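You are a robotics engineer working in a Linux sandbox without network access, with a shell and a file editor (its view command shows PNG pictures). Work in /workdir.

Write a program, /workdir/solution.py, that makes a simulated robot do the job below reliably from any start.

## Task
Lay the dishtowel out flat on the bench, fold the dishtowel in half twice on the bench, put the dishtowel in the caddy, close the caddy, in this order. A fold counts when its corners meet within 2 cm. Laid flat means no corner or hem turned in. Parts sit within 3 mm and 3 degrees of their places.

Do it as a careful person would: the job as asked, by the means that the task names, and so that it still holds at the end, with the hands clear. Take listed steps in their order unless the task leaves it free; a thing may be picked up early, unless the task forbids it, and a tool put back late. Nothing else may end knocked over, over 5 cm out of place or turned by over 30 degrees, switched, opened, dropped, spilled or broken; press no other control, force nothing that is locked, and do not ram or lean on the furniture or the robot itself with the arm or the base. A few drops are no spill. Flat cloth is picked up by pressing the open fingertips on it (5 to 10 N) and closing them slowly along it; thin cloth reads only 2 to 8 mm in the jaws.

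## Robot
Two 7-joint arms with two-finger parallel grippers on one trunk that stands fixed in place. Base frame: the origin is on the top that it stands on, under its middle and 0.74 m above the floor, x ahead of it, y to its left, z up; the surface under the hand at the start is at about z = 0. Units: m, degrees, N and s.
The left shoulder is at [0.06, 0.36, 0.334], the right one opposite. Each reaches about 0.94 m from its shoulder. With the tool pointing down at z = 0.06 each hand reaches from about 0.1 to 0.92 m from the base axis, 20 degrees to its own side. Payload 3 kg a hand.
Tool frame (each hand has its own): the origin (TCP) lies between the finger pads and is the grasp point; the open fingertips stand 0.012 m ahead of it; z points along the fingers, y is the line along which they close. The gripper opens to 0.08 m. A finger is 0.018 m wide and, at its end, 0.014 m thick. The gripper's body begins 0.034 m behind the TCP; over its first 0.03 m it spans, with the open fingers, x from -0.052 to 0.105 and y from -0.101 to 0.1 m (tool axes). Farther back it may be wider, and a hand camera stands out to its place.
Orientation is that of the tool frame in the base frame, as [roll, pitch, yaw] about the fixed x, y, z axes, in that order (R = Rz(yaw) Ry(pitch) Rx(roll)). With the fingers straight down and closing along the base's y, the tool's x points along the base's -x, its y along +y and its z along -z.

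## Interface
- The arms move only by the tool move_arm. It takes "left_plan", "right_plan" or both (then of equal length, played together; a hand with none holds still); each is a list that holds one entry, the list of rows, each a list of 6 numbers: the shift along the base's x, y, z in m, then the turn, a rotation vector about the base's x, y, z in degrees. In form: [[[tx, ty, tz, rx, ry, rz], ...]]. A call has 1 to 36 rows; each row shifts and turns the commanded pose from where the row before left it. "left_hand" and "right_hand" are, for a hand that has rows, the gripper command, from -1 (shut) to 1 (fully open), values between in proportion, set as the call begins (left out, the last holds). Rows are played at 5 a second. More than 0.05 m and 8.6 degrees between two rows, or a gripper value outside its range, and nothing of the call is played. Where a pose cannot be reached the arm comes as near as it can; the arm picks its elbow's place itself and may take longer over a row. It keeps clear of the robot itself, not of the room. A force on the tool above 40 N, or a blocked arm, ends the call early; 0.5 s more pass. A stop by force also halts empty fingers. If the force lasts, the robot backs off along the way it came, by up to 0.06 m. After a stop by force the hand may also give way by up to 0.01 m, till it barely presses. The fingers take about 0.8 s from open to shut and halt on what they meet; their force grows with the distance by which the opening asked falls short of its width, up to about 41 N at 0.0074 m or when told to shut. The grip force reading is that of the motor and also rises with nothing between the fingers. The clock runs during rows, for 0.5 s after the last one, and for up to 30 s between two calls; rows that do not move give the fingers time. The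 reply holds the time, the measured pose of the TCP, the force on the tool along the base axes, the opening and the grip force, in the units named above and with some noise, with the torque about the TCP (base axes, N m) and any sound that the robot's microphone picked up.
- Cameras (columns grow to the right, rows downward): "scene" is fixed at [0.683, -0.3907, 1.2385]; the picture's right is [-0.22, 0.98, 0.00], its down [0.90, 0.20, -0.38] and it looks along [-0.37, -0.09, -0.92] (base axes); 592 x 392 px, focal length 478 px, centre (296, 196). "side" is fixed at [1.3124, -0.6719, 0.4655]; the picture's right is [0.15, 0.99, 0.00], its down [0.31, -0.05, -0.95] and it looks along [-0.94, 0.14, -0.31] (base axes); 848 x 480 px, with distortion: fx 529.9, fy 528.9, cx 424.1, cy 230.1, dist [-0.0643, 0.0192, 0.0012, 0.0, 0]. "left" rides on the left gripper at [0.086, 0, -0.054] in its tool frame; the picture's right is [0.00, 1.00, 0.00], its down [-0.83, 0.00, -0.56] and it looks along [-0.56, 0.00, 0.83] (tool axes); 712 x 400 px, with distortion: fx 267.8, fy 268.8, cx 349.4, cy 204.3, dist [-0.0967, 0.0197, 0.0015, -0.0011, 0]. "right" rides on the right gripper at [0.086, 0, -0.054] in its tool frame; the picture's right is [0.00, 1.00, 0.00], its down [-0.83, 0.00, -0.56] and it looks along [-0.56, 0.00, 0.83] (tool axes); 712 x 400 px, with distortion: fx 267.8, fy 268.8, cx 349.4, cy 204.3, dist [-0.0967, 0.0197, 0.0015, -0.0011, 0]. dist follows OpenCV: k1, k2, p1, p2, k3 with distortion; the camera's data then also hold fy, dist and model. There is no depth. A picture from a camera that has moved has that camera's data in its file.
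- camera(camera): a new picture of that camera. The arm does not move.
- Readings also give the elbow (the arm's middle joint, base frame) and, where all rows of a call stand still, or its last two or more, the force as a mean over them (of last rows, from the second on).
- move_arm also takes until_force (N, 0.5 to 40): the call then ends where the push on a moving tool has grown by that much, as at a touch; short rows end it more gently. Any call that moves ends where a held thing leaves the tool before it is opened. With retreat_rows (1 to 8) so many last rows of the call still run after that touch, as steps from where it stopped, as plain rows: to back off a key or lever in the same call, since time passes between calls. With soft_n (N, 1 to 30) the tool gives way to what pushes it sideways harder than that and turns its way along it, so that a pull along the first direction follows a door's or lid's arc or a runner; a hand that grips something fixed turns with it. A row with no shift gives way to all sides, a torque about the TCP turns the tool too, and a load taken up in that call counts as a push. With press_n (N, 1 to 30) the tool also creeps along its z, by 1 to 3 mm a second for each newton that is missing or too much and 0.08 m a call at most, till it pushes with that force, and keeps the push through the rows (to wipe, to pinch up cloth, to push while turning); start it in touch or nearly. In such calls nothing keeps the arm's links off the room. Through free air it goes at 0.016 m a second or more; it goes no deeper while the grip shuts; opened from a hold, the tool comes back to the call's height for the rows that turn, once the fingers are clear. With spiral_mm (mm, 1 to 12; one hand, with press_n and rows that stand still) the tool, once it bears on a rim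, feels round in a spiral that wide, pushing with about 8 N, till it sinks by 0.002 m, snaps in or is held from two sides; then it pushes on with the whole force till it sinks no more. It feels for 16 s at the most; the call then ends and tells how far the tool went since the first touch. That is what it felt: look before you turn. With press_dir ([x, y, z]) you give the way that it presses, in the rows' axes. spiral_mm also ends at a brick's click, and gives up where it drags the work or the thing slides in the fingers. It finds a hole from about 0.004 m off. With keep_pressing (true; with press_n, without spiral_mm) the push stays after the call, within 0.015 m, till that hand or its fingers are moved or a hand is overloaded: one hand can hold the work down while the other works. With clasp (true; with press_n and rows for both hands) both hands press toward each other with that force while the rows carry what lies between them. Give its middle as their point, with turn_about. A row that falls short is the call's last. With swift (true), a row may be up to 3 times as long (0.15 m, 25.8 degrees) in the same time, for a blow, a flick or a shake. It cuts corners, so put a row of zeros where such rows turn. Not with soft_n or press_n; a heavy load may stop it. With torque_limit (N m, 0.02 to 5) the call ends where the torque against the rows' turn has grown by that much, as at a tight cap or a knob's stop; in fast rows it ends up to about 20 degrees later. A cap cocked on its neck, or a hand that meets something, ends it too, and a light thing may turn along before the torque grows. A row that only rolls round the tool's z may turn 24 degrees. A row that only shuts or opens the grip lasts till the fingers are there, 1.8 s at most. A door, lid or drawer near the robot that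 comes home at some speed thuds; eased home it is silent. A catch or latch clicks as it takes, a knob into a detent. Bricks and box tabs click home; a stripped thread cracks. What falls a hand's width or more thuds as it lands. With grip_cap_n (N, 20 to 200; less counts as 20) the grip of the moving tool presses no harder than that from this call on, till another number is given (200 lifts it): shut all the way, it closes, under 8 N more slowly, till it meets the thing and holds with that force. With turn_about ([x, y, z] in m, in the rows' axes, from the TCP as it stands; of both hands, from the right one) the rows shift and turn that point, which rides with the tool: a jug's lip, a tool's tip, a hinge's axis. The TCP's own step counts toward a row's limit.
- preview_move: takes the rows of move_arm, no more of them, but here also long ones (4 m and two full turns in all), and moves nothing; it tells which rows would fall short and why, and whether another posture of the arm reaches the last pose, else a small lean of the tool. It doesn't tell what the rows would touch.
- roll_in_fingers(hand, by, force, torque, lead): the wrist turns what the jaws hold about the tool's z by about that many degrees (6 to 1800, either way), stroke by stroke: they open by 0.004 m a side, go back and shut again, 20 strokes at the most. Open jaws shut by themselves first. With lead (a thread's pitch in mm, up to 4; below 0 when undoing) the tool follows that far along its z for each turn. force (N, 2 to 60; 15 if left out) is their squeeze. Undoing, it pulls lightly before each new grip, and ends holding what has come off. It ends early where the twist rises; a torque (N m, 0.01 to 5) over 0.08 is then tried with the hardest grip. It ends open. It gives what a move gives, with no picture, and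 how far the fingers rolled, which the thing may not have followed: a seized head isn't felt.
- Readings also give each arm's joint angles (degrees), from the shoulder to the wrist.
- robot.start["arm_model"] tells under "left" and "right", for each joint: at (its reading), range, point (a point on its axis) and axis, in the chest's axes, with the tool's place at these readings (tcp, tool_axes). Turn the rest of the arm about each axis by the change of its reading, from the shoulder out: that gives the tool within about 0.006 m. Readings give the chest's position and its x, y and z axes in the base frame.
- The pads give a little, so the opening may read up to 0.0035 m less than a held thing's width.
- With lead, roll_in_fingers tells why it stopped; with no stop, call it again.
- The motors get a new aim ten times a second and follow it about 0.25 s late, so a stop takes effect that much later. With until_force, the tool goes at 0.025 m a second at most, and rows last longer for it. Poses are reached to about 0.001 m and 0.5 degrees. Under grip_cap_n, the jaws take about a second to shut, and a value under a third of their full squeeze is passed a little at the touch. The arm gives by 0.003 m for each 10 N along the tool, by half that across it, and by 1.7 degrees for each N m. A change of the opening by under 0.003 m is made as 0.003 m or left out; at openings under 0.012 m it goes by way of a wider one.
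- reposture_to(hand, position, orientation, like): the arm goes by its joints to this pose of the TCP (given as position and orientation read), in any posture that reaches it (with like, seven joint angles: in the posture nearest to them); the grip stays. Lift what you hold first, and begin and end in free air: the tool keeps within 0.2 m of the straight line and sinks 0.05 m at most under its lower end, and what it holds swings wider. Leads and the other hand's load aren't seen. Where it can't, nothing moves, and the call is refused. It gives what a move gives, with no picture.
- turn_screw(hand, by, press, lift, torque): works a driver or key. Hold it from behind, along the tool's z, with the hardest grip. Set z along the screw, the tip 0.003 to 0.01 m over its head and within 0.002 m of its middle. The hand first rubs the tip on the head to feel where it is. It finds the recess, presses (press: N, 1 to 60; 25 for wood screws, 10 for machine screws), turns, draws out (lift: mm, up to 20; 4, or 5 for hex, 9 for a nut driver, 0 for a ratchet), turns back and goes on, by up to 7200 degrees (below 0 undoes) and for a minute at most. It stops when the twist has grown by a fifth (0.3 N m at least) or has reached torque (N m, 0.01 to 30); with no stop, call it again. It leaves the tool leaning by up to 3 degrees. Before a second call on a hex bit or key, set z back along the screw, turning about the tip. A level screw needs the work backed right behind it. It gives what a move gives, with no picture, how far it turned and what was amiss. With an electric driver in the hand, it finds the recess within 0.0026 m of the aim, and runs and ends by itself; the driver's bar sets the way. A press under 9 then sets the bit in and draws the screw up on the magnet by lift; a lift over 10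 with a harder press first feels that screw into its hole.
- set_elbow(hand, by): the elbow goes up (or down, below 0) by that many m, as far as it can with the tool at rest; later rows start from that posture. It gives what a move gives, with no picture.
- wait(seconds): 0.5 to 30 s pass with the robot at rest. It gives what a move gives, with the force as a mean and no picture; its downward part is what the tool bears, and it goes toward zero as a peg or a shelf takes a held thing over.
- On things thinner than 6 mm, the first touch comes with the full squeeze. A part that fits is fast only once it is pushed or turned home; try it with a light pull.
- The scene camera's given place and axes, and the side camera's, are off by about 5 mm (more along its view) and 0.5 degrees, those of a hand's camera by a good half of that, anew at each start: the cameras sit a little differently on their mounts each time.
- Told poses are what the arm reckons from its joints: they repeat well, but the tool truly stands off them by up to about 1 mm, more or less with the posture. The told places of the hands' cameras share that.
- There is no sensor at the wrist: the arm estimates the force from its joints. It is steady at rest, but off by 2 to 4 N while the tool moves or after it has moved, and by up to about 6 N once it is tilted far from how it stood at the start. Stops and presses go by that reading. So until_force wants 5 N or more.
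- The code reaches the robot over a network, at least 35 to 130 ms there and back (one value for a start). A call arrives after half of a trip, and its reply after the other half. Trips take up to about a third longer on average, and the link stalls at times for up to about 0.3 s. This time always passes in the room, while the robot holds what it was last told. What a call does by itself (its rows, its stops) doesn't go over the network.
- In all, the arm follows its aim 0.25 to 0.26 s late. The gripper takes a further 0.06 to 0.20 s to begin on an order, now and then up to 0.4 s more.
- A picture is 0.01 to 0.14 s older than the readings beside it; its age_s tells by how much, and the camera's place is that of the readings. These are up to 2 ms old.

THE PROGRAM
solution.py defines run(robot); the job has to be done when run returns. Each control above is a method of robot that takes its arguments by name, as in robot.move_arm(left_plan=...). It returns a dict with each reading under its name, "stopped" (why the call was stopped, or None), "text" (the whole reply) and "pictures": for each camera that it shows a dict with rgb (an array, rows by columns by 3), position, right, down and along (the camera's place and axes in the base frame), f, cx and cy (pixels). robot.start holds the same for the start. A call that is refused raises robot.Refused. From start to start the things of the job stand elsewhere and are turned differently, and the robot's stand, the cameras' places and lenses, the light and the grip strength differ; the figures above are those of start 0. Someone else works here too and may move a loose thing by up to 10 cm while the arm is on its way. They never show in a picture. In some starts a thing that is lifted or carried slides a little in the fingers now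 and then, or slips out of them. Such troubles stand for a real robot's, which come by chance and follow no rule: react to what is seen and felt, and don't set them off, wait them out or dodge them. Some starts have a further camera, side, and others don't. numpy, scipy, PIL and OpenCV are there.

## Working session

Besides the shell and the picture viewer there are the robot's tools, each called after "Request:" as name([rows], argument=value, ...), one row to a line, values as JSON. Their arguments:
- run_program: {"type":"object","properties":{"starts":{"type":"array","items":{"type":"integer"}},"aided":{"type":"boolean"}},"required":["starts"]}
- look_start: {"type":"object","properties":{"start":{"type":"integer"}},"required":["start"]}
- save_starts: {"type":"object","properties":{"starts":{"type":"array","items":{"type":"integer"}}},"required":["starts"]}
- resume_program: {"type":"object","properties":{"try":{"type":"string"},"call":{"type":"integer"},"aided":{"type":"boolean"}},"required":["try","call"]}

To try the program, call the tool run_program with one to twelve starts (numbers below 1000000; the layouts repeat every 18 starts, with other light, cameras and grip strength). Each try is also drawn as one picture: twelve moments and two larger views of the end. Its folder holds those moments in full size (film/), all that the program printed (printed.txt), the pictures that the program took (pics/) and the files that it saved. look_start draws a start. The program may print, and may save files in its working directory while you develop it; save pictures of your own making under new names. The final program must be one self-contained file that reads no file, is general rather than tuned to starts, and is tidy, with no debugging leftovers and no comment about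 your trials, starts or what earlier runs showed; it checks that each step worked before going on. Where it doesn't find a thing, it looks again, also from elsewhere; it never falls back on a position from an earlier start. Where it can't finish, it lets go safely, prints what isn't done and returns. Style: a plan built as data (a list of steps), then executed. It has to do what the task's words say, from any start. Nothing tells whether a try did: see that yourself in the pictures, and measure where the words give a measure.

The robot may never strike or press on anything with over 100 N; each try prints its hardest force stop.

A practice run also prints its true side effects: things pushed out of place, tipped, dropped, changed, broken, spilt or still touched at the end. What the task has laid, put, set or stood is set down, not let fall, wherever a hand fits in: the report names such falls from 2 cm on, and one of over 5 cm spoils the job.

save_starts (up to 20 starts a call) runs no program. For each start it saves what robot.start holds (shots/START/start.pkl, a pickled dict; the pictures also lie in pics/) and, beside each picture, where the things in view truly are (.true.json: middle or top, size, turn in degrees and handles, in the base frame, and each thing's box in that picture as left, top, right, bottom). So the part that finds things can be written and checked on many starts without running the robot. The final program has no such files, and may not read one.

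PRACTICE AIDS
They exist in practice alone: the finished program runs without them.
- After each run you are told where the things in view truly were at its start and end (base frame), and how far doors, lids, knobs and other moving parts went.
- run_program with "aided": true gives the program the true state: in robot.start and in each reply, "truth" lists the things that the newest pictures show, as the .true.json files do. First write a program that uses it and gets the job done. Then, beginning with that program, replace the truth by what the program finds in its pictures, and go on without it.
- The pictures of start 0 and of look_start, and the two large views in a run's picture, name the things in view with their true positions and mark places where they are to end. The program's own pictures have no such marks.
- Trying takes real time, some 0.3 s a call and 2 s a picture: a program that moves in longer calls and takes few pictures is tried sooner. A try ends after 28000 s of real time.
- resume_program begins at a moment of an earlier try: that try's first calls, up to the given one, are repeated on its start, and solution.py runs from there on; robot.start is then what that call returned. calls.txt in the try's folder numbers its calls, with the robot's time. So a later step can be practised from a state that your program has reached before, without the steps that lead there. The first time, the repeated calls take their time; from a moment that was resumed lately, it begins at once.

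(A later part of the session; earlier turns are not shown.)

View /workdir/m1.png

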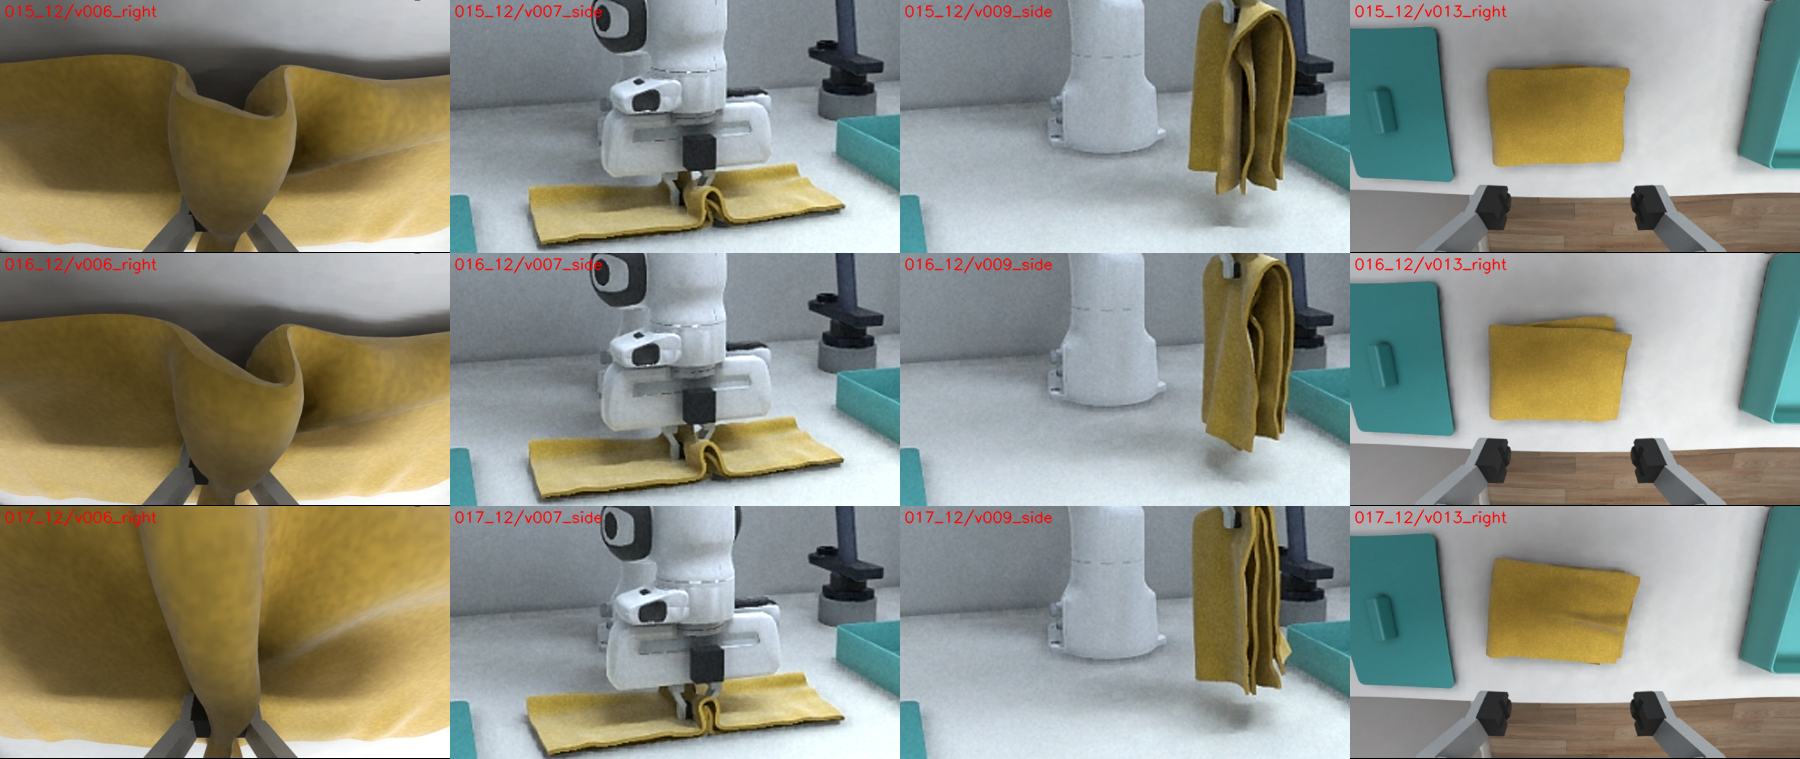

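```bash
cd /workdir; ls; ls dev; cat dev/core.py
```

```text
dev
lg
m1.png
m2.png
m3.png
mont.py
pics
runs
shots
solution.py
start0
core.py
dbg.py
e1.py
e2.py
e3.py
e4.py
e5.py
geo.py
kin.py
lib0.py
p1.py
tools.py
from collections import namedtuple

import cv2
import numpy as np
from scipy import ndimage, optimize
from scipy.spatial.transform import Rotation

Pose = namedtuple("Pose", "p yaw lean roll")
BASE = {"left": np.array([0.06, 0.36]), "right": np.array([0.06, -0.36])}
CLOTH = 0.004


class Trouble(Exception):
    pass


def unit(v):
    v = np.asarray(v, float)
    return v / max(np.linalg.norm(v), 1e-9)


def heading(degrees):
    return np.array([np.cos(np.radians(degrees)), np.sin(np.radians(degrees))])


def bearing(v):
    return float(np.degrees(np.arctan2(v[1], v[0])))


def near(angle, to, period=360.0):
    return to + (angle - to + period / 2) % period - period / 2


def at(xy, z, yaw, lean=0.0, roll=0.0):
    return Pose(np.array([xy[0], xy[1], z], float), float(yaw), float(lean), float(roll))


def axes(pose):
    turn = Rotation.from_euler("yxz", [-pose.lean, pose.roll, pose.yaw], degrees=True)
    return turn.as_matrix() @ np.diag([-1.0, 1.0, -1.0])


def blend(a, b, t, around=None):
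    p = a.p + t * (b.p - a.p)
    if around is not None:
        u, v = a.p[:2] - around, b.p[:2] - around
        radius = (1 - t) * np.linalg.norm(u) + t * np.linalg.norm(v)
        p[:2] = around + radius * heading((1 - t) * bearing(u) + t * bearing(v))
    return Pose(p, *(u + t * (v - u) for u, v in zip(a[1:], b[1:])))


class Arms:
    def __init__(self, robot):
        self.robot = robot
        self.now = dict(robot.start)
        self.yaw = {"left": 0.0, "right": 0.0}

    def position(self, hand):
        return np.array(self.now[hand + "_position"], float)

    def rotation(self, hand):
        return Rotation.from_euler("xyz", self.now[hand + "_orientation"], degrees=True).as_matrix()

    def gap(self, hand):
        return self.now[hand + "_finger_gap"]

    def pose(self, hand):
        turn = Rotation.from_matrix(self.rotation(hand) @ np.diag([-1.0, 1.0, -1.0]))
        pitch, roll, yaw = turn.as_euler("yxz", degrees=True)
        self.yaw[hand] = near(yaw, self.yaw[hand])
        return Pose(self.position(hand), self.yaw[hand], -pitch, roll)

    def play(self, rows, gaps=None, **options):
        count = len(next(iter(rows.values())))
        for first in range(0, count, 36):
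            call = {h + "_plan": [r[first:first + 36]] for h, r in rows.items()}
            for hand, gap in (gaps or {}).items():
                call[hand + "_hand"] = float(np.clip(gap / 0.04 - 1, -1, 1))
            self.now.update(self.robot.move_arm(**call, **options))
            if self.now["stopped"]:
                break
        return self.now["stopped"]

    def move(self, ways, gaps=None, step=0.045, swing=False, **options):
        ways = {h: [w] if isinstance(w, Pose) else list(w) for h, w in ways.items()}
        last = {h: self.pose(h) for h in ways}
        trails = {h: [] for h in ways}
        for leg in range(len(next(iter(ways.values())))):
            count = 1
            for hand, way in ways.items():
                a, b = last[hand], way[leg]
                line = [blend(a, b, t, BASE[hand] if swing else None).p for t in np.linspace(0, 1, 9)]
                length = 8 * np.linalg.norm(np.diff(line, axis=0), axis=1).max()
                turn = np.linalg.norm(np.subtract(b[1:], a[1:]))
                count = max(count, int(np.ceil(max(length / step, turn / 8.0))))
            for hand, way in ways.items():
                trails[hand] += [blend(last[hand], way[leg], (i + 1) / count, BASE[hand] if swing else None)
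                                 for i in range(count)]
                last[hand] = way[leg]
        rows = {}
        for hand, trail in trails.items():
            p, r, rows[hand] = self.position(hand), self.rotation(hand), []
            for pose in trail:
                turn = Rotation.from_matrix(axes(pose) @ r.T).as_rotvec(degrees=True)
                turn *= min(1.0, 8.5 / max(np.linalg.norm(turn), 1e-9))
                rows[hand].append([*map(float, pose.p - p), *map(float, turn)])
                p, r = pose.p, Rotation.from_rotvec(turn, degrees=True).as_matrix() @ r
        stopped = self.play(rows, gaps, **options)
        for hand, trail in trails.items():
            here = self.position(hand)
            self.yaw[hand] = (min(trail, key=lambda q: np.linalg.norm(q.p - here)) if stopped else trail[-1]).yaw
        return stopped

    def reposture(self, hand, pose):
        """Goes to a pose in free air with the elbow straight above the line from shoulder to hand."""
        azimuth = bearing(pose.p[:2] - BASE[hand])
        side = 1 if hand == "right" else -1
        like = [side * azimuth, 10, 0, 115, 0, 55, side * (azimuth - pose.yaw)]
        orientation = Rotation.from_matrix(axes(pose)).as_euler("xyz", degrees=True)
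        self.now.update(self.robot.reposture_to(hand=hand, position=pose.p.tolist(), orientation=orientation.tolist(),
                                                like=[float(j) for j in like]))
        self.yaw[hand] = pose.yaw

    def rest(self, hands, rows=1, gap=None, **options):
        gaps = None if gap is None else {h: gap for h in hands}
        return self.play({h: [[0.0] * 6] * rows for h in hands}, gaps, **options)

    def picture(self, camera):
        reply = self.robot.camera(camera=camera)
        self.now.update(reply)
        return View(reply["pictures"][camera], camera in BASE)


class View:
    def __init__(self, picture, on_hand=False):
        self.rgb = np.ascontiguousarray(picture["rgb"])
        self.origin = np.array(picture["position"], float)
        self.axes = np.array([picture["right"], picture["down"], picture["along"]], float)
        self.matrix = np.array([[picture["f"], 0, picture["cx"]],
                                [0, picture.get("fy", picture["f"]), picture["cy"]], [0, 0, 1]], float)
        self.dist = np.array(picture.get("dist", [0] * 5), float)
        self.on_hand = on_hand

    def project(self, points):
        q = (np.asarray(points, float) - self.origin) @ self.axes.T
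        depth = np.maximum(q[..., 2], 1e-6)
        x, y = q[..., 0] / depth, q[..., 1] / depth
        k1, k2, p1, p2, k3 = self.dist
        r = np.minimum(x * x + y * y, 5.0)
        s = 1 + r * (k1 + r * (k2 + r * k3))
        u = x * s + 2 * p1 * x * y + p2 * (r + 2 * x * x)
        v = y * s + p1 * (r + 2 * y * y) + 2 * p2 * x * y
        return np.stack([u, v], -1) * self.matrix.diagonal()[:2] + self.matrix[:2, 2] - 0.5

    def rays(self, pixels):
        flat = np.asarray(pixels, float).reshape(-1, 1, 2) + 0.5
        flat = cv2.undistortPointsIter(flat, self.matrix, self.dist, None, None, (3, 30, 1e-9)).reshape(-1, 2)
        return np.c_[flat, np.ones(len(flat))] @ self.axes

    def on_level(self, pixels, z):
        d = self.rays(pixels)
        return (self.origin + d * ((z - self.origin[2]) / np.minimum(d[:, 2], -1e-3))[:, None])[:, :2]

    def yellow(self):
        r, g, b = np.moveaxis(cv2.GaussianBlur(self.rgb.astype(np.float32), (0, 0), 0.8), -1, 0)
        share = (np.minimum(r, g) - b) / (np.maximum(r, g) + 8)
        return share

    def topview(self, x0, x1, y0, y1, z=CLOTH, cell=0.001, image=None):
        x, y = np.meshgrid(np.arange(x0, x1, cell), np.arange(y0, y1, cell), indexing="ij")
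        uv = self.project(np.stack([x, y, np.full_like(x, z)], -1)).astype(np.float32)
        return cv2.remap(self.rgb if image is None else image, uv[..., 0], uv[..., 1], cv2.INTER_LINEAR)


Corner = namedtuple("Corner", "tip inward angle blunt crooked sides")


class Outline:
    """The towel's silhouette on the bench, from one picture."""

    CELL = 0.001

    def __init__(self, view, box=(-0.24, 0.545, -1.09, 0.2)):
        self.view, self.box, self.zero = view, box, np.array([box[0], box[2]])
        share = view.yellow()
        strong = share[share > 0.38]
        level = 0.55 * np.median(strong) if strong.size > 200 else 1.0
        top = view.topview(*box, image=share)
        labels, count = ndimage.label(top > level)
        self.area = 0.0
        if not count:
            return
        sizes = np.bincount(labels[top > max(level, 0.38)], minlength=count + 1)
        self.mask = ndimage.binary_fill_holes(labels == sizes.argmax())
        self.area = self.mask.sum() * self.CELL ** 2
        self.centre = self.zero + np.array(ndimage.center_of_mass(self.mask)) * self.CELL
        self.depth = ndimage.distance_transform_edt(self.mask) * self.CELL
        rings, _ = cv2.findContours(self.mask.astype(np.uint8), cv2.RETR_EXTERNAL, cv2.CHAIN_APPROX_NONE)
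        ring = max(rings, key=len)[:, 0, ::-1].astype(float)
        ring = ndimage.gaussian_filter1d(ring, 1.0, axis=0, mode="wrap")
        if cv2.contourArea(ring.astype(np.float32), True) < 0:
            ring = ring[::-1]
        ring = np.r_[ring, ring[:1]]
        run = np.r_[0, np.cumsum(np.linalg.norm(np.diff(ring, axis=0), axis=1))]
        ring = np.stack([np.interp(np.arange(int(run[-1])), run, ring[:, i]) for i in (0, 1)], 1)
        self.ring = self.zero + ring * self.CELL

    def inside(self, points):
        index = ((np.atleast_2d(points) - self.zero) / self.CELL).T
        return ndimage.map_coordinates(self.depth, index, order=1)

    def corner_at(self, i, reach=45):
        n, sides = len(self.ring), []
        for sign in (-1, 1):
            part = self.ring[(i + sign * np.arange(6, reach)) % n]
            middle = part.mean(0)
            way = np.linalg.svd(part - middle, full_matrices=False)[2][0]
            way *= np.sign(way @ (part[-1] - part[0]))
            sides.append((middle, way, np.abs((part - middle) @ [way[1], -way[0]]).max()))
        (m, u, off_u), (k, v, off_v) = sides
        angle = (bearing(u) - bearing(v)) % 360
        tip, blunt = self.ring[i], 0.02
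        if 20 < angle < 160:
            crossing = m + u * np.linalg.solve(np.c_[u, -v], k - m)[0]
            blunt = np.linalg.norm(self.ring[(i + np.arange(-8, 9)) % n] - crossing, axis=1).min()
            tip = crossing if blunt < 0.005 else tip
        return Corner(tip, heading(bearing(v) + angle / 2), angle, blunt, max(off_u, off_v), (u, v))

    def corners(self):
        bend = 0
        for span in (10, 25):
            u, v = np.roll(self.ring, span, 0) - self.ring, np.roll(self.ring, -span, 0) - self.ring
            bend = bend + np.degrees(np.arctan2(u[:, 1], u[:, 0]) - np.arctan2(v[:, 1], v[:, 0])) % 360 / 2
        peaks = np.nonzero((bend == ndimage.minimum_filter1d(bend, 31, mode="wrap")) & (bend < 145))[0]
        return [self.corner_at(i) for i in peaks]

    def farthest(self, point):
        return self.corner_at(int(np.linalg.norm(self.ring - point[:2], axis=1).argmax()))

    def seams(self):
        """How much darker than the cloth around it each spot is: hems and folds show as dark lines."""
        light = np.log(self.view.rgb[..., :2].astype(np.float32).mean(2) + 4)
        light, weight = self.view.topview(*self.box, image=light), (self.depth > 0.003).astype(np.float32)
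        fine, broad = (cv2.GaussianBlur(light * weight, (0, 0), s) / (cv2.GaussianBlur(weight, (0, 0), s) + 1e-6)
                       for s in (1.5, 7))
        return (broad - fine) * weight

    def hem_in_view(self, tip, way, length):
        """The share of a hem that nothing covers, followed from its corner."""
        seams = self.seams()
        seams[self.mask & (self.depth <= 0.003)] = 1
        along, across = np.arange(0, length, 0.004), np.arange(-0.04, 0.0401, 0.001)
        strip = tip + along[:, None, None] * way + across[:, None] * np.array([-way[1], way[0]])
        strip = ndimage.map_coordinates(seams, np.moveaxis((strip - self.zero) / self.CELL, -1, 0), order=1)
        seen = np.clip(strip / 0.04, 0, 1)
        best = np.where(np.abs(across) < 0.004, 0.0, -np.inf)
        for row in seen:
            best = np.maximum(best, ndimage.maximum_filter1d(best, 3) - 0.2) + row
        return best.max() / len(along)


def flaw(corner):
    return abs(corner.angle - 90) / 10 + corner.blunt / 0.002 + corner.crooked / 0.001
```

```bash
cd /workdir; cat dev/dbg.py; cat dev/p1.py; cat dev/e4.py; cat dev/e5.py; cat dev/tools.py; cat lg
```

```text
import time as _time, pickle as _pickle, json as _json, os as _os, re as _re
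START = int((_re.findall(r'start(\d+)', _os.getcwd()) or [0])[0])
RUN = int((_re.findall(r'runs.(\d+)', _os.getcwd()) or [0])[0])
_T0 = _time.time()
def log(*a):
    with open('log.txt', 'a') as f: print(*a, file=f)
class Spy:
    """development wrapper: logs every call"""
    def __init__(s, robot):
        s._r = robot; s.start = robot.start; s.Refused = robot.Refused; s.n = 0; s.truth = robot.start.get('truth'); s.t = robot.start['time']
    def thing(s, name='dishtowel'):
        t = s.truth
        if isinstance(t, dict): t = t['things']
        for x in t or []:
            if x['name'] == name: return x
    def __getattr__(s, name):
        def call(**k):
            r = getattr(s._r, name)(**k); s.n += 1
            if r.get('truth'): s.truth = r['truth']
            s.t = r.get('time', s.t)
            head = f"[{s.n} t={s.t:.1f} rt={_time.time()-_T0:.0f}]"
            if name == 'camera':
                t = s.thing()
                log(head, 'pic', k['camera'], *([t['own_corners'], t['lies_open'], t['top_z']] if t else []))
                p = r['pictures'][k['camera']]
                cv2.imwrite(f"v{s.n:03d}_{k['camera']}.png", np.ascontiguousarray(p['rgb'][:, :, ::-1]))
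                _json.dump({**{a: np.asarray(b).tolist() for a, b in p.items() if a != 'rgb'}, 'truth': s.truth,
                            'now': {a: b for a, b in r.items() if a.endswith(('_position', '_orientation', '_gap'))}},
                           open(f"v{s.n:03d}_{k['camera']}.json", 'w'))
            elif name == 'preview_move': log(head, r['text'])
            else:
                hs = [h for h in ('left', 'right') if h + '_plan' in k or k.get('hand') == h] or ['left', 'right']
                o = {a: b for a, b in k.items() if not a.endswith('_plan') and a not in ('position', 'orientation', 'like')}
                extra = [l for l in r['text'].split('\n') if l and not l.startswith(('time', 'left_', 'right_', 'chest', 'stopped')) and 'joints allow' not in l]
                log(head, *[f"{h[0].upper()}{np.round(r[h+'_position'],3).tolist()} F{r[h+'_contact_force'][2]}{(' T%s' % r[h+'_torque'][:2]) if 'press_n' in k else ''} g{r[h+'_finger_gap']*1000:.1f}/{r[h+'_finger_force']:.0f} j{r[h+'_joint angles'][2]:.0f}" for h in hs],
                    ' '.join(f'{a}={b:.2f}' if isinstance(b,float) else f'{a}={b}' for a, b in o.items()), ('STOP ' + r['stopped'][8:75]) if r['stopped'] else '', *[l[l.find('(')+1:][:110] if 'out of reach' in l else l for l in extra])
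                if r['stopped'] and 'as much as' not in r['stopped']: log('    joints', *[r[h+'_joint angles'] for h in hs])
            return r
        return call
def layout(s): return int(np.linalg.norm(np.array([[0.088, -0.811], [0.083, -0.719], [0.108, -0.677], [0.064, -0.778], [0.073, -0.829], [0.11, -0.911], [0.093, -0.714], [0.111, -0.711], [0.051, -0.827], [0.06, -0.843], [0.062, -0.774], [0.089, -0.807], [0.055, -0.812], [0.094, -0.846], [0.07, -0.833], [0.103, -0.791], [0.065, -0.84], [0.091, -0.832]]) - s.thing()['centre'][:2], axis=1).argmin())
def lifted(q, z): return q._replace(p=np.array([q.p[0], q.p[1], z]))
def pinch_flat(a, poses, gap=0.06, f=8, layers=1, pic=True):
    top = .015 + .004 * layers
    a.move({h: [lifted(q, .07), lifted(q, top + .01)] for h, q in poses.items()}, {h: gap for h in poses}, swing=True)
    a.move({h: lifted(q, top) for h, q in poses.items()})
    for h, q in poses.items():
        if np.linalg.norm(a.position(h) - lifted(q, top).p) > .006: log('SHORT', h); raise Trouble('short')
    for _ in range(4):
        a.rest(poses, 3, press_n=f)
        if all(a.now[h + '_contact_force'][2] > f - 2.5 for h in poses): break
    a.rest(poses, 1, gap=0)
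    if pic:
        for h in poses: a.picture(h)
def corners(s): return np.array(s.thing()['own_corners'])[:, :2]
def look(s, a, y=-.42):
    a.move({'left': at([.42, .05], .3, -40), 'right': at([.40, y], .32, 0, -22)})
    a.picture('right')
    return corners(s)
def named(C):
    c = C.mean(0); f = lambda sx, sy: C[np.argmax((C - c) @ [sx, sy])]
    return f(1, 1), f(1, -1), f(-1, 1), f(-1, -1)
def lifted(q, z): return q._replace(p=np.array([q.p[0], q.p[1], z]))
def grip_pose(tip, inward, prefer, depth=0.05, lean=0, dip=2):
    yaw = near(bearing(inward) + 90, prefer, 180)
    return at(tip + depth * inward, 0, yaw, lean, dip * np.sign(heading(yaw + 90) @ inward))
def pinch(a, poses, gap=0.06, f=8, top=.03):
    a.move({h: [lifted(q, .10), lifted(q, top)] for h, q in poses.items()}, {h: gap for h in poses}, swing=True)
    for h, q in poses.items():
        if np.linalg.norm(a.position(h) - lifted(q, top).p) > .006: log('SHORT', h); raise Trouble('short')
    for _ in range(4):
        a.rest(poses, 3, press_n=f)
        if all(a.now[h + '_contact_force'][2] > 5 for h in poses): break
    a.rest(poses, 1, gap=0)
    for h in poses: a.picture(h)
    a.move({h: lifted(a.pose(h), a.position(h)[2] + .03) for h in poses})
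    return all(a.gap(h) > .0015 for h in poses)
def held(a, *hands):
    for h in hands:
        if a.gap(h) < .0012: raise Trouble(h + ' lost')
def release(a, hands):
    a.move({h: lifted(a.pose(h), .022) for h in hands}, step=.01, until_force=6) if 0 else a.move({h: lifted(a.pose(h), .028) for h in hands})
    a.rest(hands, 1, gap=0.06)
    a.move({h: lifted(a.pose(h), .12) for h in hands})
def stretch(a, x, z, guess, yawl, yawr, lean=0):
    a.move({'left': at([x, -.22], z, yawl, lean), 'right': at([x, -.22 - guess], z, yawr)})
    held(a, 'left', 'right')
    a.move({'right': at([x, -.22 - guess - .14], z, yawr)}, until_force=5, step=0.01)
    held(a, 'left', 'right')
    span = a.position('left')[1] - a.position('right')[1] - 0.008
    log('span', span)
    return span
def carry(a, way, yl, yr, yawl, yawr):
    a.move({'left': [at([x, yl], z, yawl, l) for x, z, l in way], 'right': [at([x, yr], z, yawr) for x, z, l in way]}, step=0.04)
    held(a, 'left', 'right')
BACK = [(.5, .27, 0), (.46, .19, 0), (.38, .1, 0), (.26, .045, 0)]
FORTH = [(.26, .27, 0), (.30, .19, 0), (.38, .1, 0), (.50, .045, 0)]
def unfold(s, a):
    t = s.thing(); c = np.array(t['centre'][:2])
    a.move({'right': [at(c + [0.03, 0.0], 0.28, -60, -25)], 'left': at([.45, .15], .3, -85, 35)}, swing=True)
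    o = Outline(a.picture('right'))
    K = [k for k in o.corners() if k.tip[1] > -0.97]
    for k in sorted(K, key=flaw)[:3]:
        log('first', k.tip.round(3), flaw(k))
        q = grip_pose(k.tip, k.inward, -70)
        if pinch(a, {'right': q}, top=.05): break
    a.move({'right': [lifted(a.pose('right'), .2), at([.25, -.62], .35, -30), at([.38, -.4], .5, 0), at([.38, -.21], .5, 0)]})
    a.rest(['right'], 2)
    held(a, 'right')
    v = a.picture('left')
    share = v.yellow() > .35
    lab, n = ndimage.label(share); share = lab == np.bincount(lab[share]).argmax()
    d = v.rays(np.argwhere(share)[:, ::-1])
    low = np.percentile((v.origin + d * ((-.21 - v.origin[1]) / d[:, 1])[:, None])[:, 2], 0.2)
    L = .5 - low; log('hang', L)
    a.move({'right': [at([.38, -.21], L + .01, 0), at([.38, -.21 - .45 * L], .55 * L, 0), at([.38, -.22 - L], .10, 0)]})
    held(a, 'right')
    a.move({'left': at([.38, -.2], .24, -80, -15)})
    o = Outline(a.picture('left'))
    k = o.farthest(a.position('right'))
    patch = o.zero + np.argwhere(o.mask) * o.CELL
    inward = unit(patch[np.linalg.norm(patch - k.tip, axis=1) < .065].mean(0) - k.tip)
    log('tip', k.tip.round(3), flaw(k), bearing(inward))
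    if not pinch(a, {'left': grip_pose(k.tip, inward, -20)}): raise Trouble('tip missed')
    way = BACK; yawr = 0
    for turn in range(4):
        far = np.linalg.norm(a.position('left') - a.position('right'))
        span = stretch(a, way[0][0] + (-.03 if way is BACK else .03), .31, far - .03, 0, yawr)
        a.picture('side') if 'side' in s.start['pictures'] else 0
        carry(a, way, -.22, -.22 - span, 0, yawr)
        release(a, ['right'])
        a.move({'right': at([.44, -.48], .28, 0, -22)})
        o = Outline(a.picture('right'))
        here = a.position('left')[:2]
        best = None
        for k in o.corners():
            dist = np.linalg.norm(k.tip - here)
            side = max(k.sides, key=lambda w: w @ (here - k.tip))
            seen = o.hem_in_view(k.tip, side, .24)
            if flaw(k) < 6: log('  cand', k.tip.round(3), 'flaw %.1f dist %.3f seen %.2f aim %.0f' % (flaw(k), dist, seen, near(bearing(side) - bearing(here - k.tip), 0)))
            if flaw(k) < 4 and .30 < dist < .385 and seen > .7 and side @ unit(here - k.tip) > .9: best = k
        if best: break
        k = o.farthest(here)
        patch = o.zero + np.argwhere(o.mask) * o.CELL
        inward = unit(patch[np.linalg.norm(patch - k.tip, axis=1) < .065].mean(0) - k.tip)
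        if not pinch(a, {'right': grip_pose(k.tip, inward, 0)}, top=.04): raise Trouble('far tip missed')
        way = FORTH if way is BACK else BACK
    else: raise Trouble('no long hem')
    log('WAY', 'back' if way is BACK else 'forth')
    q = grip_pose(best.tip, best.inward, 0)
    if not pinch(a, {'right': q}): raise Trouble('B missed')
    yawr = 0
    a.move({'left': at([.40, -.22], .18, 0), 'right': at([.40, -.52], .2, q.yaw / 2)})
    span = stretch(a, .48, .34, .30, 0, yawr)
    a.picture('side') if 'side' in s.start['pictures'] else 0
    carry(a, [(.58, .33, 20), (.58, .16, 20), (.48, .07, 10), (.25, .035, 0)], -.24, -.24 - span, -30, yawr)
    release(a, ['left', 'right'])
    a.move({'left': at([.42, .05], .3, -60), 'right': at([.38, -.42], .32, 0, -22)})
    a.picture('right')
def run(robot):
    s = Spy(robot); a = Arms(s)
    try: unfold(s, a)
    except Trouble as e: log('TROUBLE', e)
def spread(s):
    C = np.array(s.thing()['own_corners'])
    log('SPREAD %.0f' % (1000 * np.linalg.norm(C[:, None] - C, axis=2).max()), ((C - C.mean(0)) * 1000).round().astype(int).tolist())
def run(robot):
    s = Spy(robot); a = Arms(s); a.yaw['left'] = -40
    gap, f, dx, slow = [(.08, 8, 0, 0), (.08, 16, 0, 0), (.08, 8, .025, 1)][RUN - 15]
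    o = Outline(a.picture('right')); C = corners(s)
    c = o.centre; u = unit(C[C[:, 1] > c[1]].mean(0) - C[C[:, 1] < c[1]].mean(0))
    c = c + u * ((C.mean(0) - c) @ u + .008) + [dx, 0]; yaw = bearing(u) - 90
    q = at(c, 0, yaw)
    a.move({'right': [lifted(q, .07), lifted(q, .03)]}, {'right': gap})
    a.move({'right': lifted(q, .022)})
    a.rest(['right'], 6, press_n=f)
    a.rest(['right'], 1, gap=0, **(dict(press_n=f) if slow else {}))
    a.picture('right'); a.picture('side')
    way = [(c[1], .12), (-.33, .24), (-.30, .24), (-.34, .18), (-.43, .09), (-.54, .04)]
    a.move({'right': [at([.40, y], z, 0) for y, z in way[:3]]}, step=.03)
    a.picture('side'); spread(s)
    a.move({'right': [at([.40, y], z, 0) for y, z in way[3:]]}, step=.03)
    a.rest(['right'], 1, gap=.07)
    a.move({'right': [lifted(a.pose('right'), .1), at([.42, -.45], .2, 0, -22)]})
    a.picture('right'); spread(s)
import sys,glob,json,re,os
sys.path.insert(0,'/workdir');sys.path.insert(0,'/workdir/dev')
from core import *
from mont import mont
def load(f):
    p=json.load(open(f[:-4]+'.json'));p['rgb']=cv2.imread(f)[:,:,::-1].copy()
    v=View(p,f.endswith(('left.png','right.png')));v.truth=p.get('truth');v.now=p.get('now');v.name=re.sub(r'.*runs/|start','',f)[:-4];return v
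def thing(v,name='dishtowel'):
    t=v.truth
    if isinstance(t,dict): t=t['things']
    for x in t or []:
        if x['name']==name: return x
def top(v,box=(.12,.58,-.75,-.1),cell=.0015,gain=True):
    im=np.ascontiguousarray(v.topview(*box,cell=cell)[:,:,::-1])
    if gain: im=np.clip(im*(170/max(np.percentile(im,80),1)),0,255).astype(np.uint8)
    t=thing(v)
    if t:
        for i,c in enumerate(t['own_corners']):
            q=v.on_level(v.project(np.array([c])),CLOTH)[0]
            q=(int((q[1]-box[2])/cell),int((q[0]-box[0])/cell));cv2.circle(im,q,2,(0,0,255),-1);cv2.putText(im,str(i),(q[0]+3,q[1]),0,.4,(255,0,0))
    return im
def sheet(pats,cols=4,out='/workdir/m1.png',raw=None,**k):
    fs=[f for p in ([pats] if isinstance(pats,str) else pats) for f in sorted(glob.glob('/workdir/runs/'+p))]
    V=[load(f) for f in fs]
    cv2.imwrite(out,mont([v.rgb[:,:,::-1] if raw else top(v,**k) for v in V],cols,raw,[v.name for v in V]))
def draw(v,box=(.12,.58,-.75,-.1),cell=.0015):
    im=top(v,box,cell);o=Outline(v)
    px=lambda q:(int((q[1]-box[2])/cell),int((q[0]-box[0])/cell))
    if o.area>0:
        cv2.polylines(im,[np.array([px(q) for q in o.ring])],True,(0,255,0),1)
        for c in o.corners():
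            cv2.line(im,px(c.tip),px(c.tip+.02*c.inward),(255,0,255));cv2.putText(im,'%.0f/%.1f'%(c.angle,flaw(c)),px(c.tip),0,.4,(0,0,0))
    return im
def sheet2(pats,cols=4,out='/workdir/m1.png',**k):
    V=[load(f) for p in ([pats] if isinstance(pats,str) else pats) for f in sorted(glob.glob('/workdir/runs/'+p))]
    cv2.imwrite(out,mont([draw(v,**k) for v in V],cols,None,[v.name for v in V]))
def lasts(run,cam='right',k=-1):
    ds=sorted(glob.glob(f'/workdir/runs/{run}_start*'),key=lambda d:int(d.split('start')[-1]))
    return [sorted(glob.glob(d+f'/v*{cam}.png'))[k].split('runs/')[1] for d in ds if len(glob.glob(d+f'/v*{cam}.png'))>=abs(k)]
def strip(pat,cols=4,w=450,skip=0,crop=(100,340,200,626)):
    V=[load(f) for d in sorted(glob.glob('/workdir/runs/'+pat)) for f in sorted(glob.glob(d+'/v*.png'))[skip:]]
    cv2.imwrite('/workdir/m1.png',mont([cv2.convertScaleAbs(v.rgb[crop[0]:crop[1],crop[2]:crop[3],::-1] if 'side' in v.name else v.rgb[:,:,::-1],alpha=1.3) for v in V],cols,w,[v.name for v in V]))
#!/bin/bash
sed 's/ rt=[0-9]*//; s/ \(left\|right\)_hand=[-0-9.]*//g; s/, /,/g; s/STOP in row [0-9]* ([a-z ]*): the force on the tool changed.*/TOUCH/' runs/$1/log.txt | cut -c1-${2:-190}
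```

```bash
cd /workdir; cat shots/12/pics/000_scene.true.json 2>/dev/null || ls -R shots/12; cat mont.py; ./lg 014_start12; ./lg 015_start12
```

```text
{"time_s": 0.0, "things": [{"name": "dishtowel", "centre": [0.055, -0.812, 0.019], "corners": [[0.078, -0.935, 0.008], [0.145, -0.722, 0.006], [-0.03, -0.714, 0.003], [-0.026, -0.953, 0.003]], "top_z": 0.06, "own_corners": [[0.084, -0.898, 0.003], [0.165, -0.741, 0.003], [-0.03, -0.714, 0.003], [-0.026, -0.953, 0.003]], "lies_open": 0.32, "box": [77, 132, 172, 199]}, {"name": "bench", "top": [0.152, -0.335, 0.0], "size": [1.49, 0.78], "yaw": 90.0}, {"name": "towel box", "top": [0.342, -0.04, 0.004], "size": [0.194, 0.254], "yaw": 90.0}, {"name": "caddy lid", "centre": [0.388, -0.76, 0.018], "size": [0.2, 0.26, 0.036], "yaw": 90.0, "tilt": 0, "foot_top_z": [0.0, 0.036], "box": [137, 218, 233, 330]}, {"name": "caddy", "centre": [0.342, -0.04, 0.028], "size": [0.2, 0.26, 0.055], "yaw": 90.0, "tilt": 0, "foot_top_z": [0.0, 0.055], "box": [367, 110, 469, 218]}]}import sys,cv2,numpy as np
def mont(ims,cols,w=None,labels=None):
    if w: ims=[cv2.resize(i,(w,int(i.shape[0]*w/i.shape[1])),interpolation=cv2.INTER_AREA if w<i.shape[1] else cv2.INTER_CUBIC) for i in ims]
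    H=max(i.shape[0] for i in ims);W=max(i.shape[1] for i in ims)
    rows=(len(ims)+cols-1)//cols
    out=np.zeros((rows*H,cols*W,3),np.uint8)
    for k,i in enumerate(ims):
        r,c=divmod(k,cols)
        out[r*H:r*H+i.shape[0],c*W:c*W+i.shape[1]]=i
        if labels: cv2.putText(out,str(labels[k]),(c*W+4,r*H+16),0,0.5,(0,0,255),1,cv2.LINE_AA)
    return out
if __name__=='__main__':
    out,cols,w=sys.argv[1],int(sys.argv[2]),int(sys.argv[3])
    fs=sys.argv[4:]
    cv2.imwrite(out,mont([cv2.imread(f) for f in fs],cols,w,[f[-28:] for f in fs]))
[1 t=149.0] pic right [[0.244,-0.205,0.004],[0.242,-0.616,0.004],[0.534,-0.625,0.003],[0.534,-0.221,0.003]] 1.0 0.01
[93.3,59.0,-116.1,137.1,34.3,97.4,-48.9] [0.119,-0.104,0.528]
[2 t=154.6] R[0.4,-0.55,0.2] F-0.1 g60.0/0 j20 hand=right 
[-47.8,-15.0,19.7,156.5,8.3,38.1,54.6] [0.0759,-0.336,0.6588]
[3 t=157.4] L[0.389,-0.228,0.028] F-0.5 g59.5/0 j38 R[0.388,-0.606,0.029] F0.0 g60.0/0 j8 
[4 t=158.2] L[0.39,-0.229,0.02] F0.1 g59.5/0 j37 R[0.388,-0.605,0.019] F1.1 g60.0/0 j6  
[5 t=159.4] L[0.39,-0.228,0.017] F7.8 T[-0.18,-0.04] g59.5/1 j37 R[0.388,-0.606,0.017] F6.3 T[0.16,0.17] g60.0/0 j6 press_n=8 
[6 t=161.7] L[0.391,-0.228,0.017] F7.2 g7.0/28 j37 R[0.388,-0.606,0.017] F5.8 g6.5/28 j5 
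[7 t=161.7] pic left [[0.27,-0.205,0.004],[0.269,-0.619,0.004],[0.508,-0.627,0.003],[0.51,-0.21,0.003]] 0.87 0.017
[8 t=161.7] pic right [[0.27,-0.205,0.004],[0.269,-0.619,0.004],[0.508,-0.627,0.003],[0.51,-0.21,0.003]] 0.87 0.017
[9 t=164.2] L[0.478,-0.229,0.186] F-0.8 g7.0/28 j39 R[0.48,-0.607,0.188] F-2.0 g6.5/28 j20  
[10 t=164.2] pic side [[0.472,-0.206,0.053],[0.47,-0.619,0.057],[0.481,-0.627,0.055],[0.479,-0.212,0.051]] 0.12 0.188
[11 t=164.2] pic left [[0.462,-0.206,0.053],[0.473,-0.62,0.057],[0.484,-0.628,0.055],[0.469,-0.212,0.052]] 0.12 0.188
[12 t=167.6] L[0.311,-0.229,0.034] F1.2 g7.0/28 j40 R[0.31,-0.607,0.035] F0.5 g6.5/28 j5  
[13 t=167.6] pic side [[0.415,-0.204,0.003],[0.416,-0.622,0.003],[0.426,-0.628,0.008],[0.424,-0.211,0.008]] 0.46 0.035
[14 t=167.6] pic left [[0.415,-0.204,0.003],[0.416,-0.622,0.003],[0.426,-0.628,0.008],[0.424,-0.211,0.008]] 0.46 0.035
[15 t=169.2] L[0.311,-0.229,0.034] F1.2 g60.2/0 j40 R[0.311,-0.607,0.035] F0.5 g59.7/0 j5 
[16 t=170.2] L[0.312,-0.23,0.101] F-0.2 g60.2/0 j43 R[0.31,-0.607,0.101] F-1.0 g59.7/0 j20  
[17 t=173.3] L[0.418,0.05,0.3] F-0.2 g60.2/0 j48 R[0.4,-0.42,0.32] F-1.1 g59.7/0 j25  
[18 t=173.3] pic right [[0.415,-0.205,0.003],[0.417,-0.622,0.003],[0.427,-0.628,0.008],[0.424,-0.211,0.008]] 0.51 0.026
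[19 t=173.3] pic side [[0.415,-0.205,0.003],[0.417,-0.622,0.003],[0.427,-0.628,0.008],[0.424,-0.211,0.008]] 0.51 0.026
[20 t=173.3] pic right [[0.415,-0.205,0.003],[0.417,-0.622,0.003],[0.427,-0.628,0.008],[0.424,-0.211,0.008]] 0.51 0.026
[21 t=176.3] R[0.36,-0.417,0.033] F0.7 g69.8/0 j-1 
[22 t=177.2] R[0.359,-0.418,0.023] F0.3 g69.8/0 j-7  
[23 t=178.4] R[0.359,-0.417,0.019] F5.8 T[-0.22,-0.23] g69.8/0 j-7 press_n=8 
[24 t=180.8] R[0.359,-0.417,0.019] F5.0 g7.5/31 j-7 
[25 t=180.8] pic right [[0.416,-0.223,0.003],[0.419,-0.595,0.003],[0.428,-0.6,0.008],[0.424,-0.231,0.009]] 0.44 0.041
[26 t=183.9] R[0.38,-0.3,0.238] F-0.8 g7.5/31 j38  
[27 t=183.9] pic side [[0.441,-0.292,0.015],[0.443,-0.322,0.046],[0.451,-0.338,0.048],[0.451,-0.289,0.045]] 0.08 0.253
[28 t=188.3] R[0.38,-0.54,0.041] F-0.5 g7.5/31 j17  
[29 t=188.3] pic side [[0.425,-0.331,0.003],[0.437,-0.377,0.006],[0.451,-0.391,0.004],[0.443,-0.359,0.012]] 0.25 0.055
[30 t=189.9] R[0.38,-0.54,0.041] F-0.5 g70.3/0 j17 
[31 t=190.9] R[0.379,-0.54,0.1] F-1.1 g70.3/0 j39  
[32 t=192.8] L[0.42,0.05,0.3] F-0.1 g60.2/0 j49 R[0.4,-0.42,0.32] F-0.4 g70.3/0 j43  
[33 t=192.8] pic right [[0.425,-0.331,0.003],[0.437,-0.377,0.006],[0.451,-0.391,0.004],[0.443,-0.359,0.012]] 0.27 0.039
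[34 t=192.8] pic side [[0.425,-0.331,0.003],[0.437,-0.377,0.006],[0.451,-0.391,0.004],[0.443,-0.359,0.012]] 0.27 0.039
[1 t=173.4] pic right [[0.415,-0.205,0.003],[0.417,-0.622,0.003],[0.427,-0.628,0.008],[0.424,-0.211,0.008]] 0.51 0.026
[2 t=176.2] R[0.36,-0.41,0.03] F0.6 g79.8/0 j-0 
[3 t=177.1] R[0.359,-0.409,0.022] F0.4 g79.8/0 j-7  
[4 t=178.9] R[0.359,-0.409,0.019] F7.6 T[0.06,0.17] g79.8/0 j-9 press_n=8 
[5 t=181.8] R[0.36,-0.409,0.019] F6.4 g9.7/44 j-9 
[6 t=181.8] pic right [[0.416,-0.231,0.003],[0.42,-0.588,0.003],[0.43,-0.594,0.008],[0.424,-0.238,0.008]] 0.42 0.047
[7 t=181.8] pic side [[0.416,-0.231,0.003],[0.42,-0.588,0.003],[0.43,-0.594,0.008],[0.424,-0.238,0.008]] 0.42 0.047
[8 t=185.0] R[0.4,-0.3,0.237] F-0.8 g9.7/44 j36  
[9 t=185.0] pic side [[0.469,-0.287,0.047],[0.457,-0.32,0.042],[0.453,-0.349,0.044],[0.473,-0.282,0.06]] 0.08 0.253
SPREAD 72 [[6,23,-1],[-6,-11,-6],[-10,-39,-4],[10,28,12]]
[10 t=188.4] R[0.4,-0.54,0.04] F-1.0 g9.5/44 j16  
[11 t=189.8] R[0.399,-0.54,0.04] F-0.8 g70.0/0 j15 
[12 t=191.8] R[0.421,-0.45,0.2] F-0.6 g70.0/0 j40  
[13 t=191.8] pic right [[0.457,-0.364,0.009],[0.451,-0.379,0.008],[0.466,-0.393,0.003],[0.47,-0.369,0.016]] 0.26 0.036
SPREAD 31 [[-4,12,0],[-10,-3,-1],[5,-17,-6],[9,7,7]]
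```

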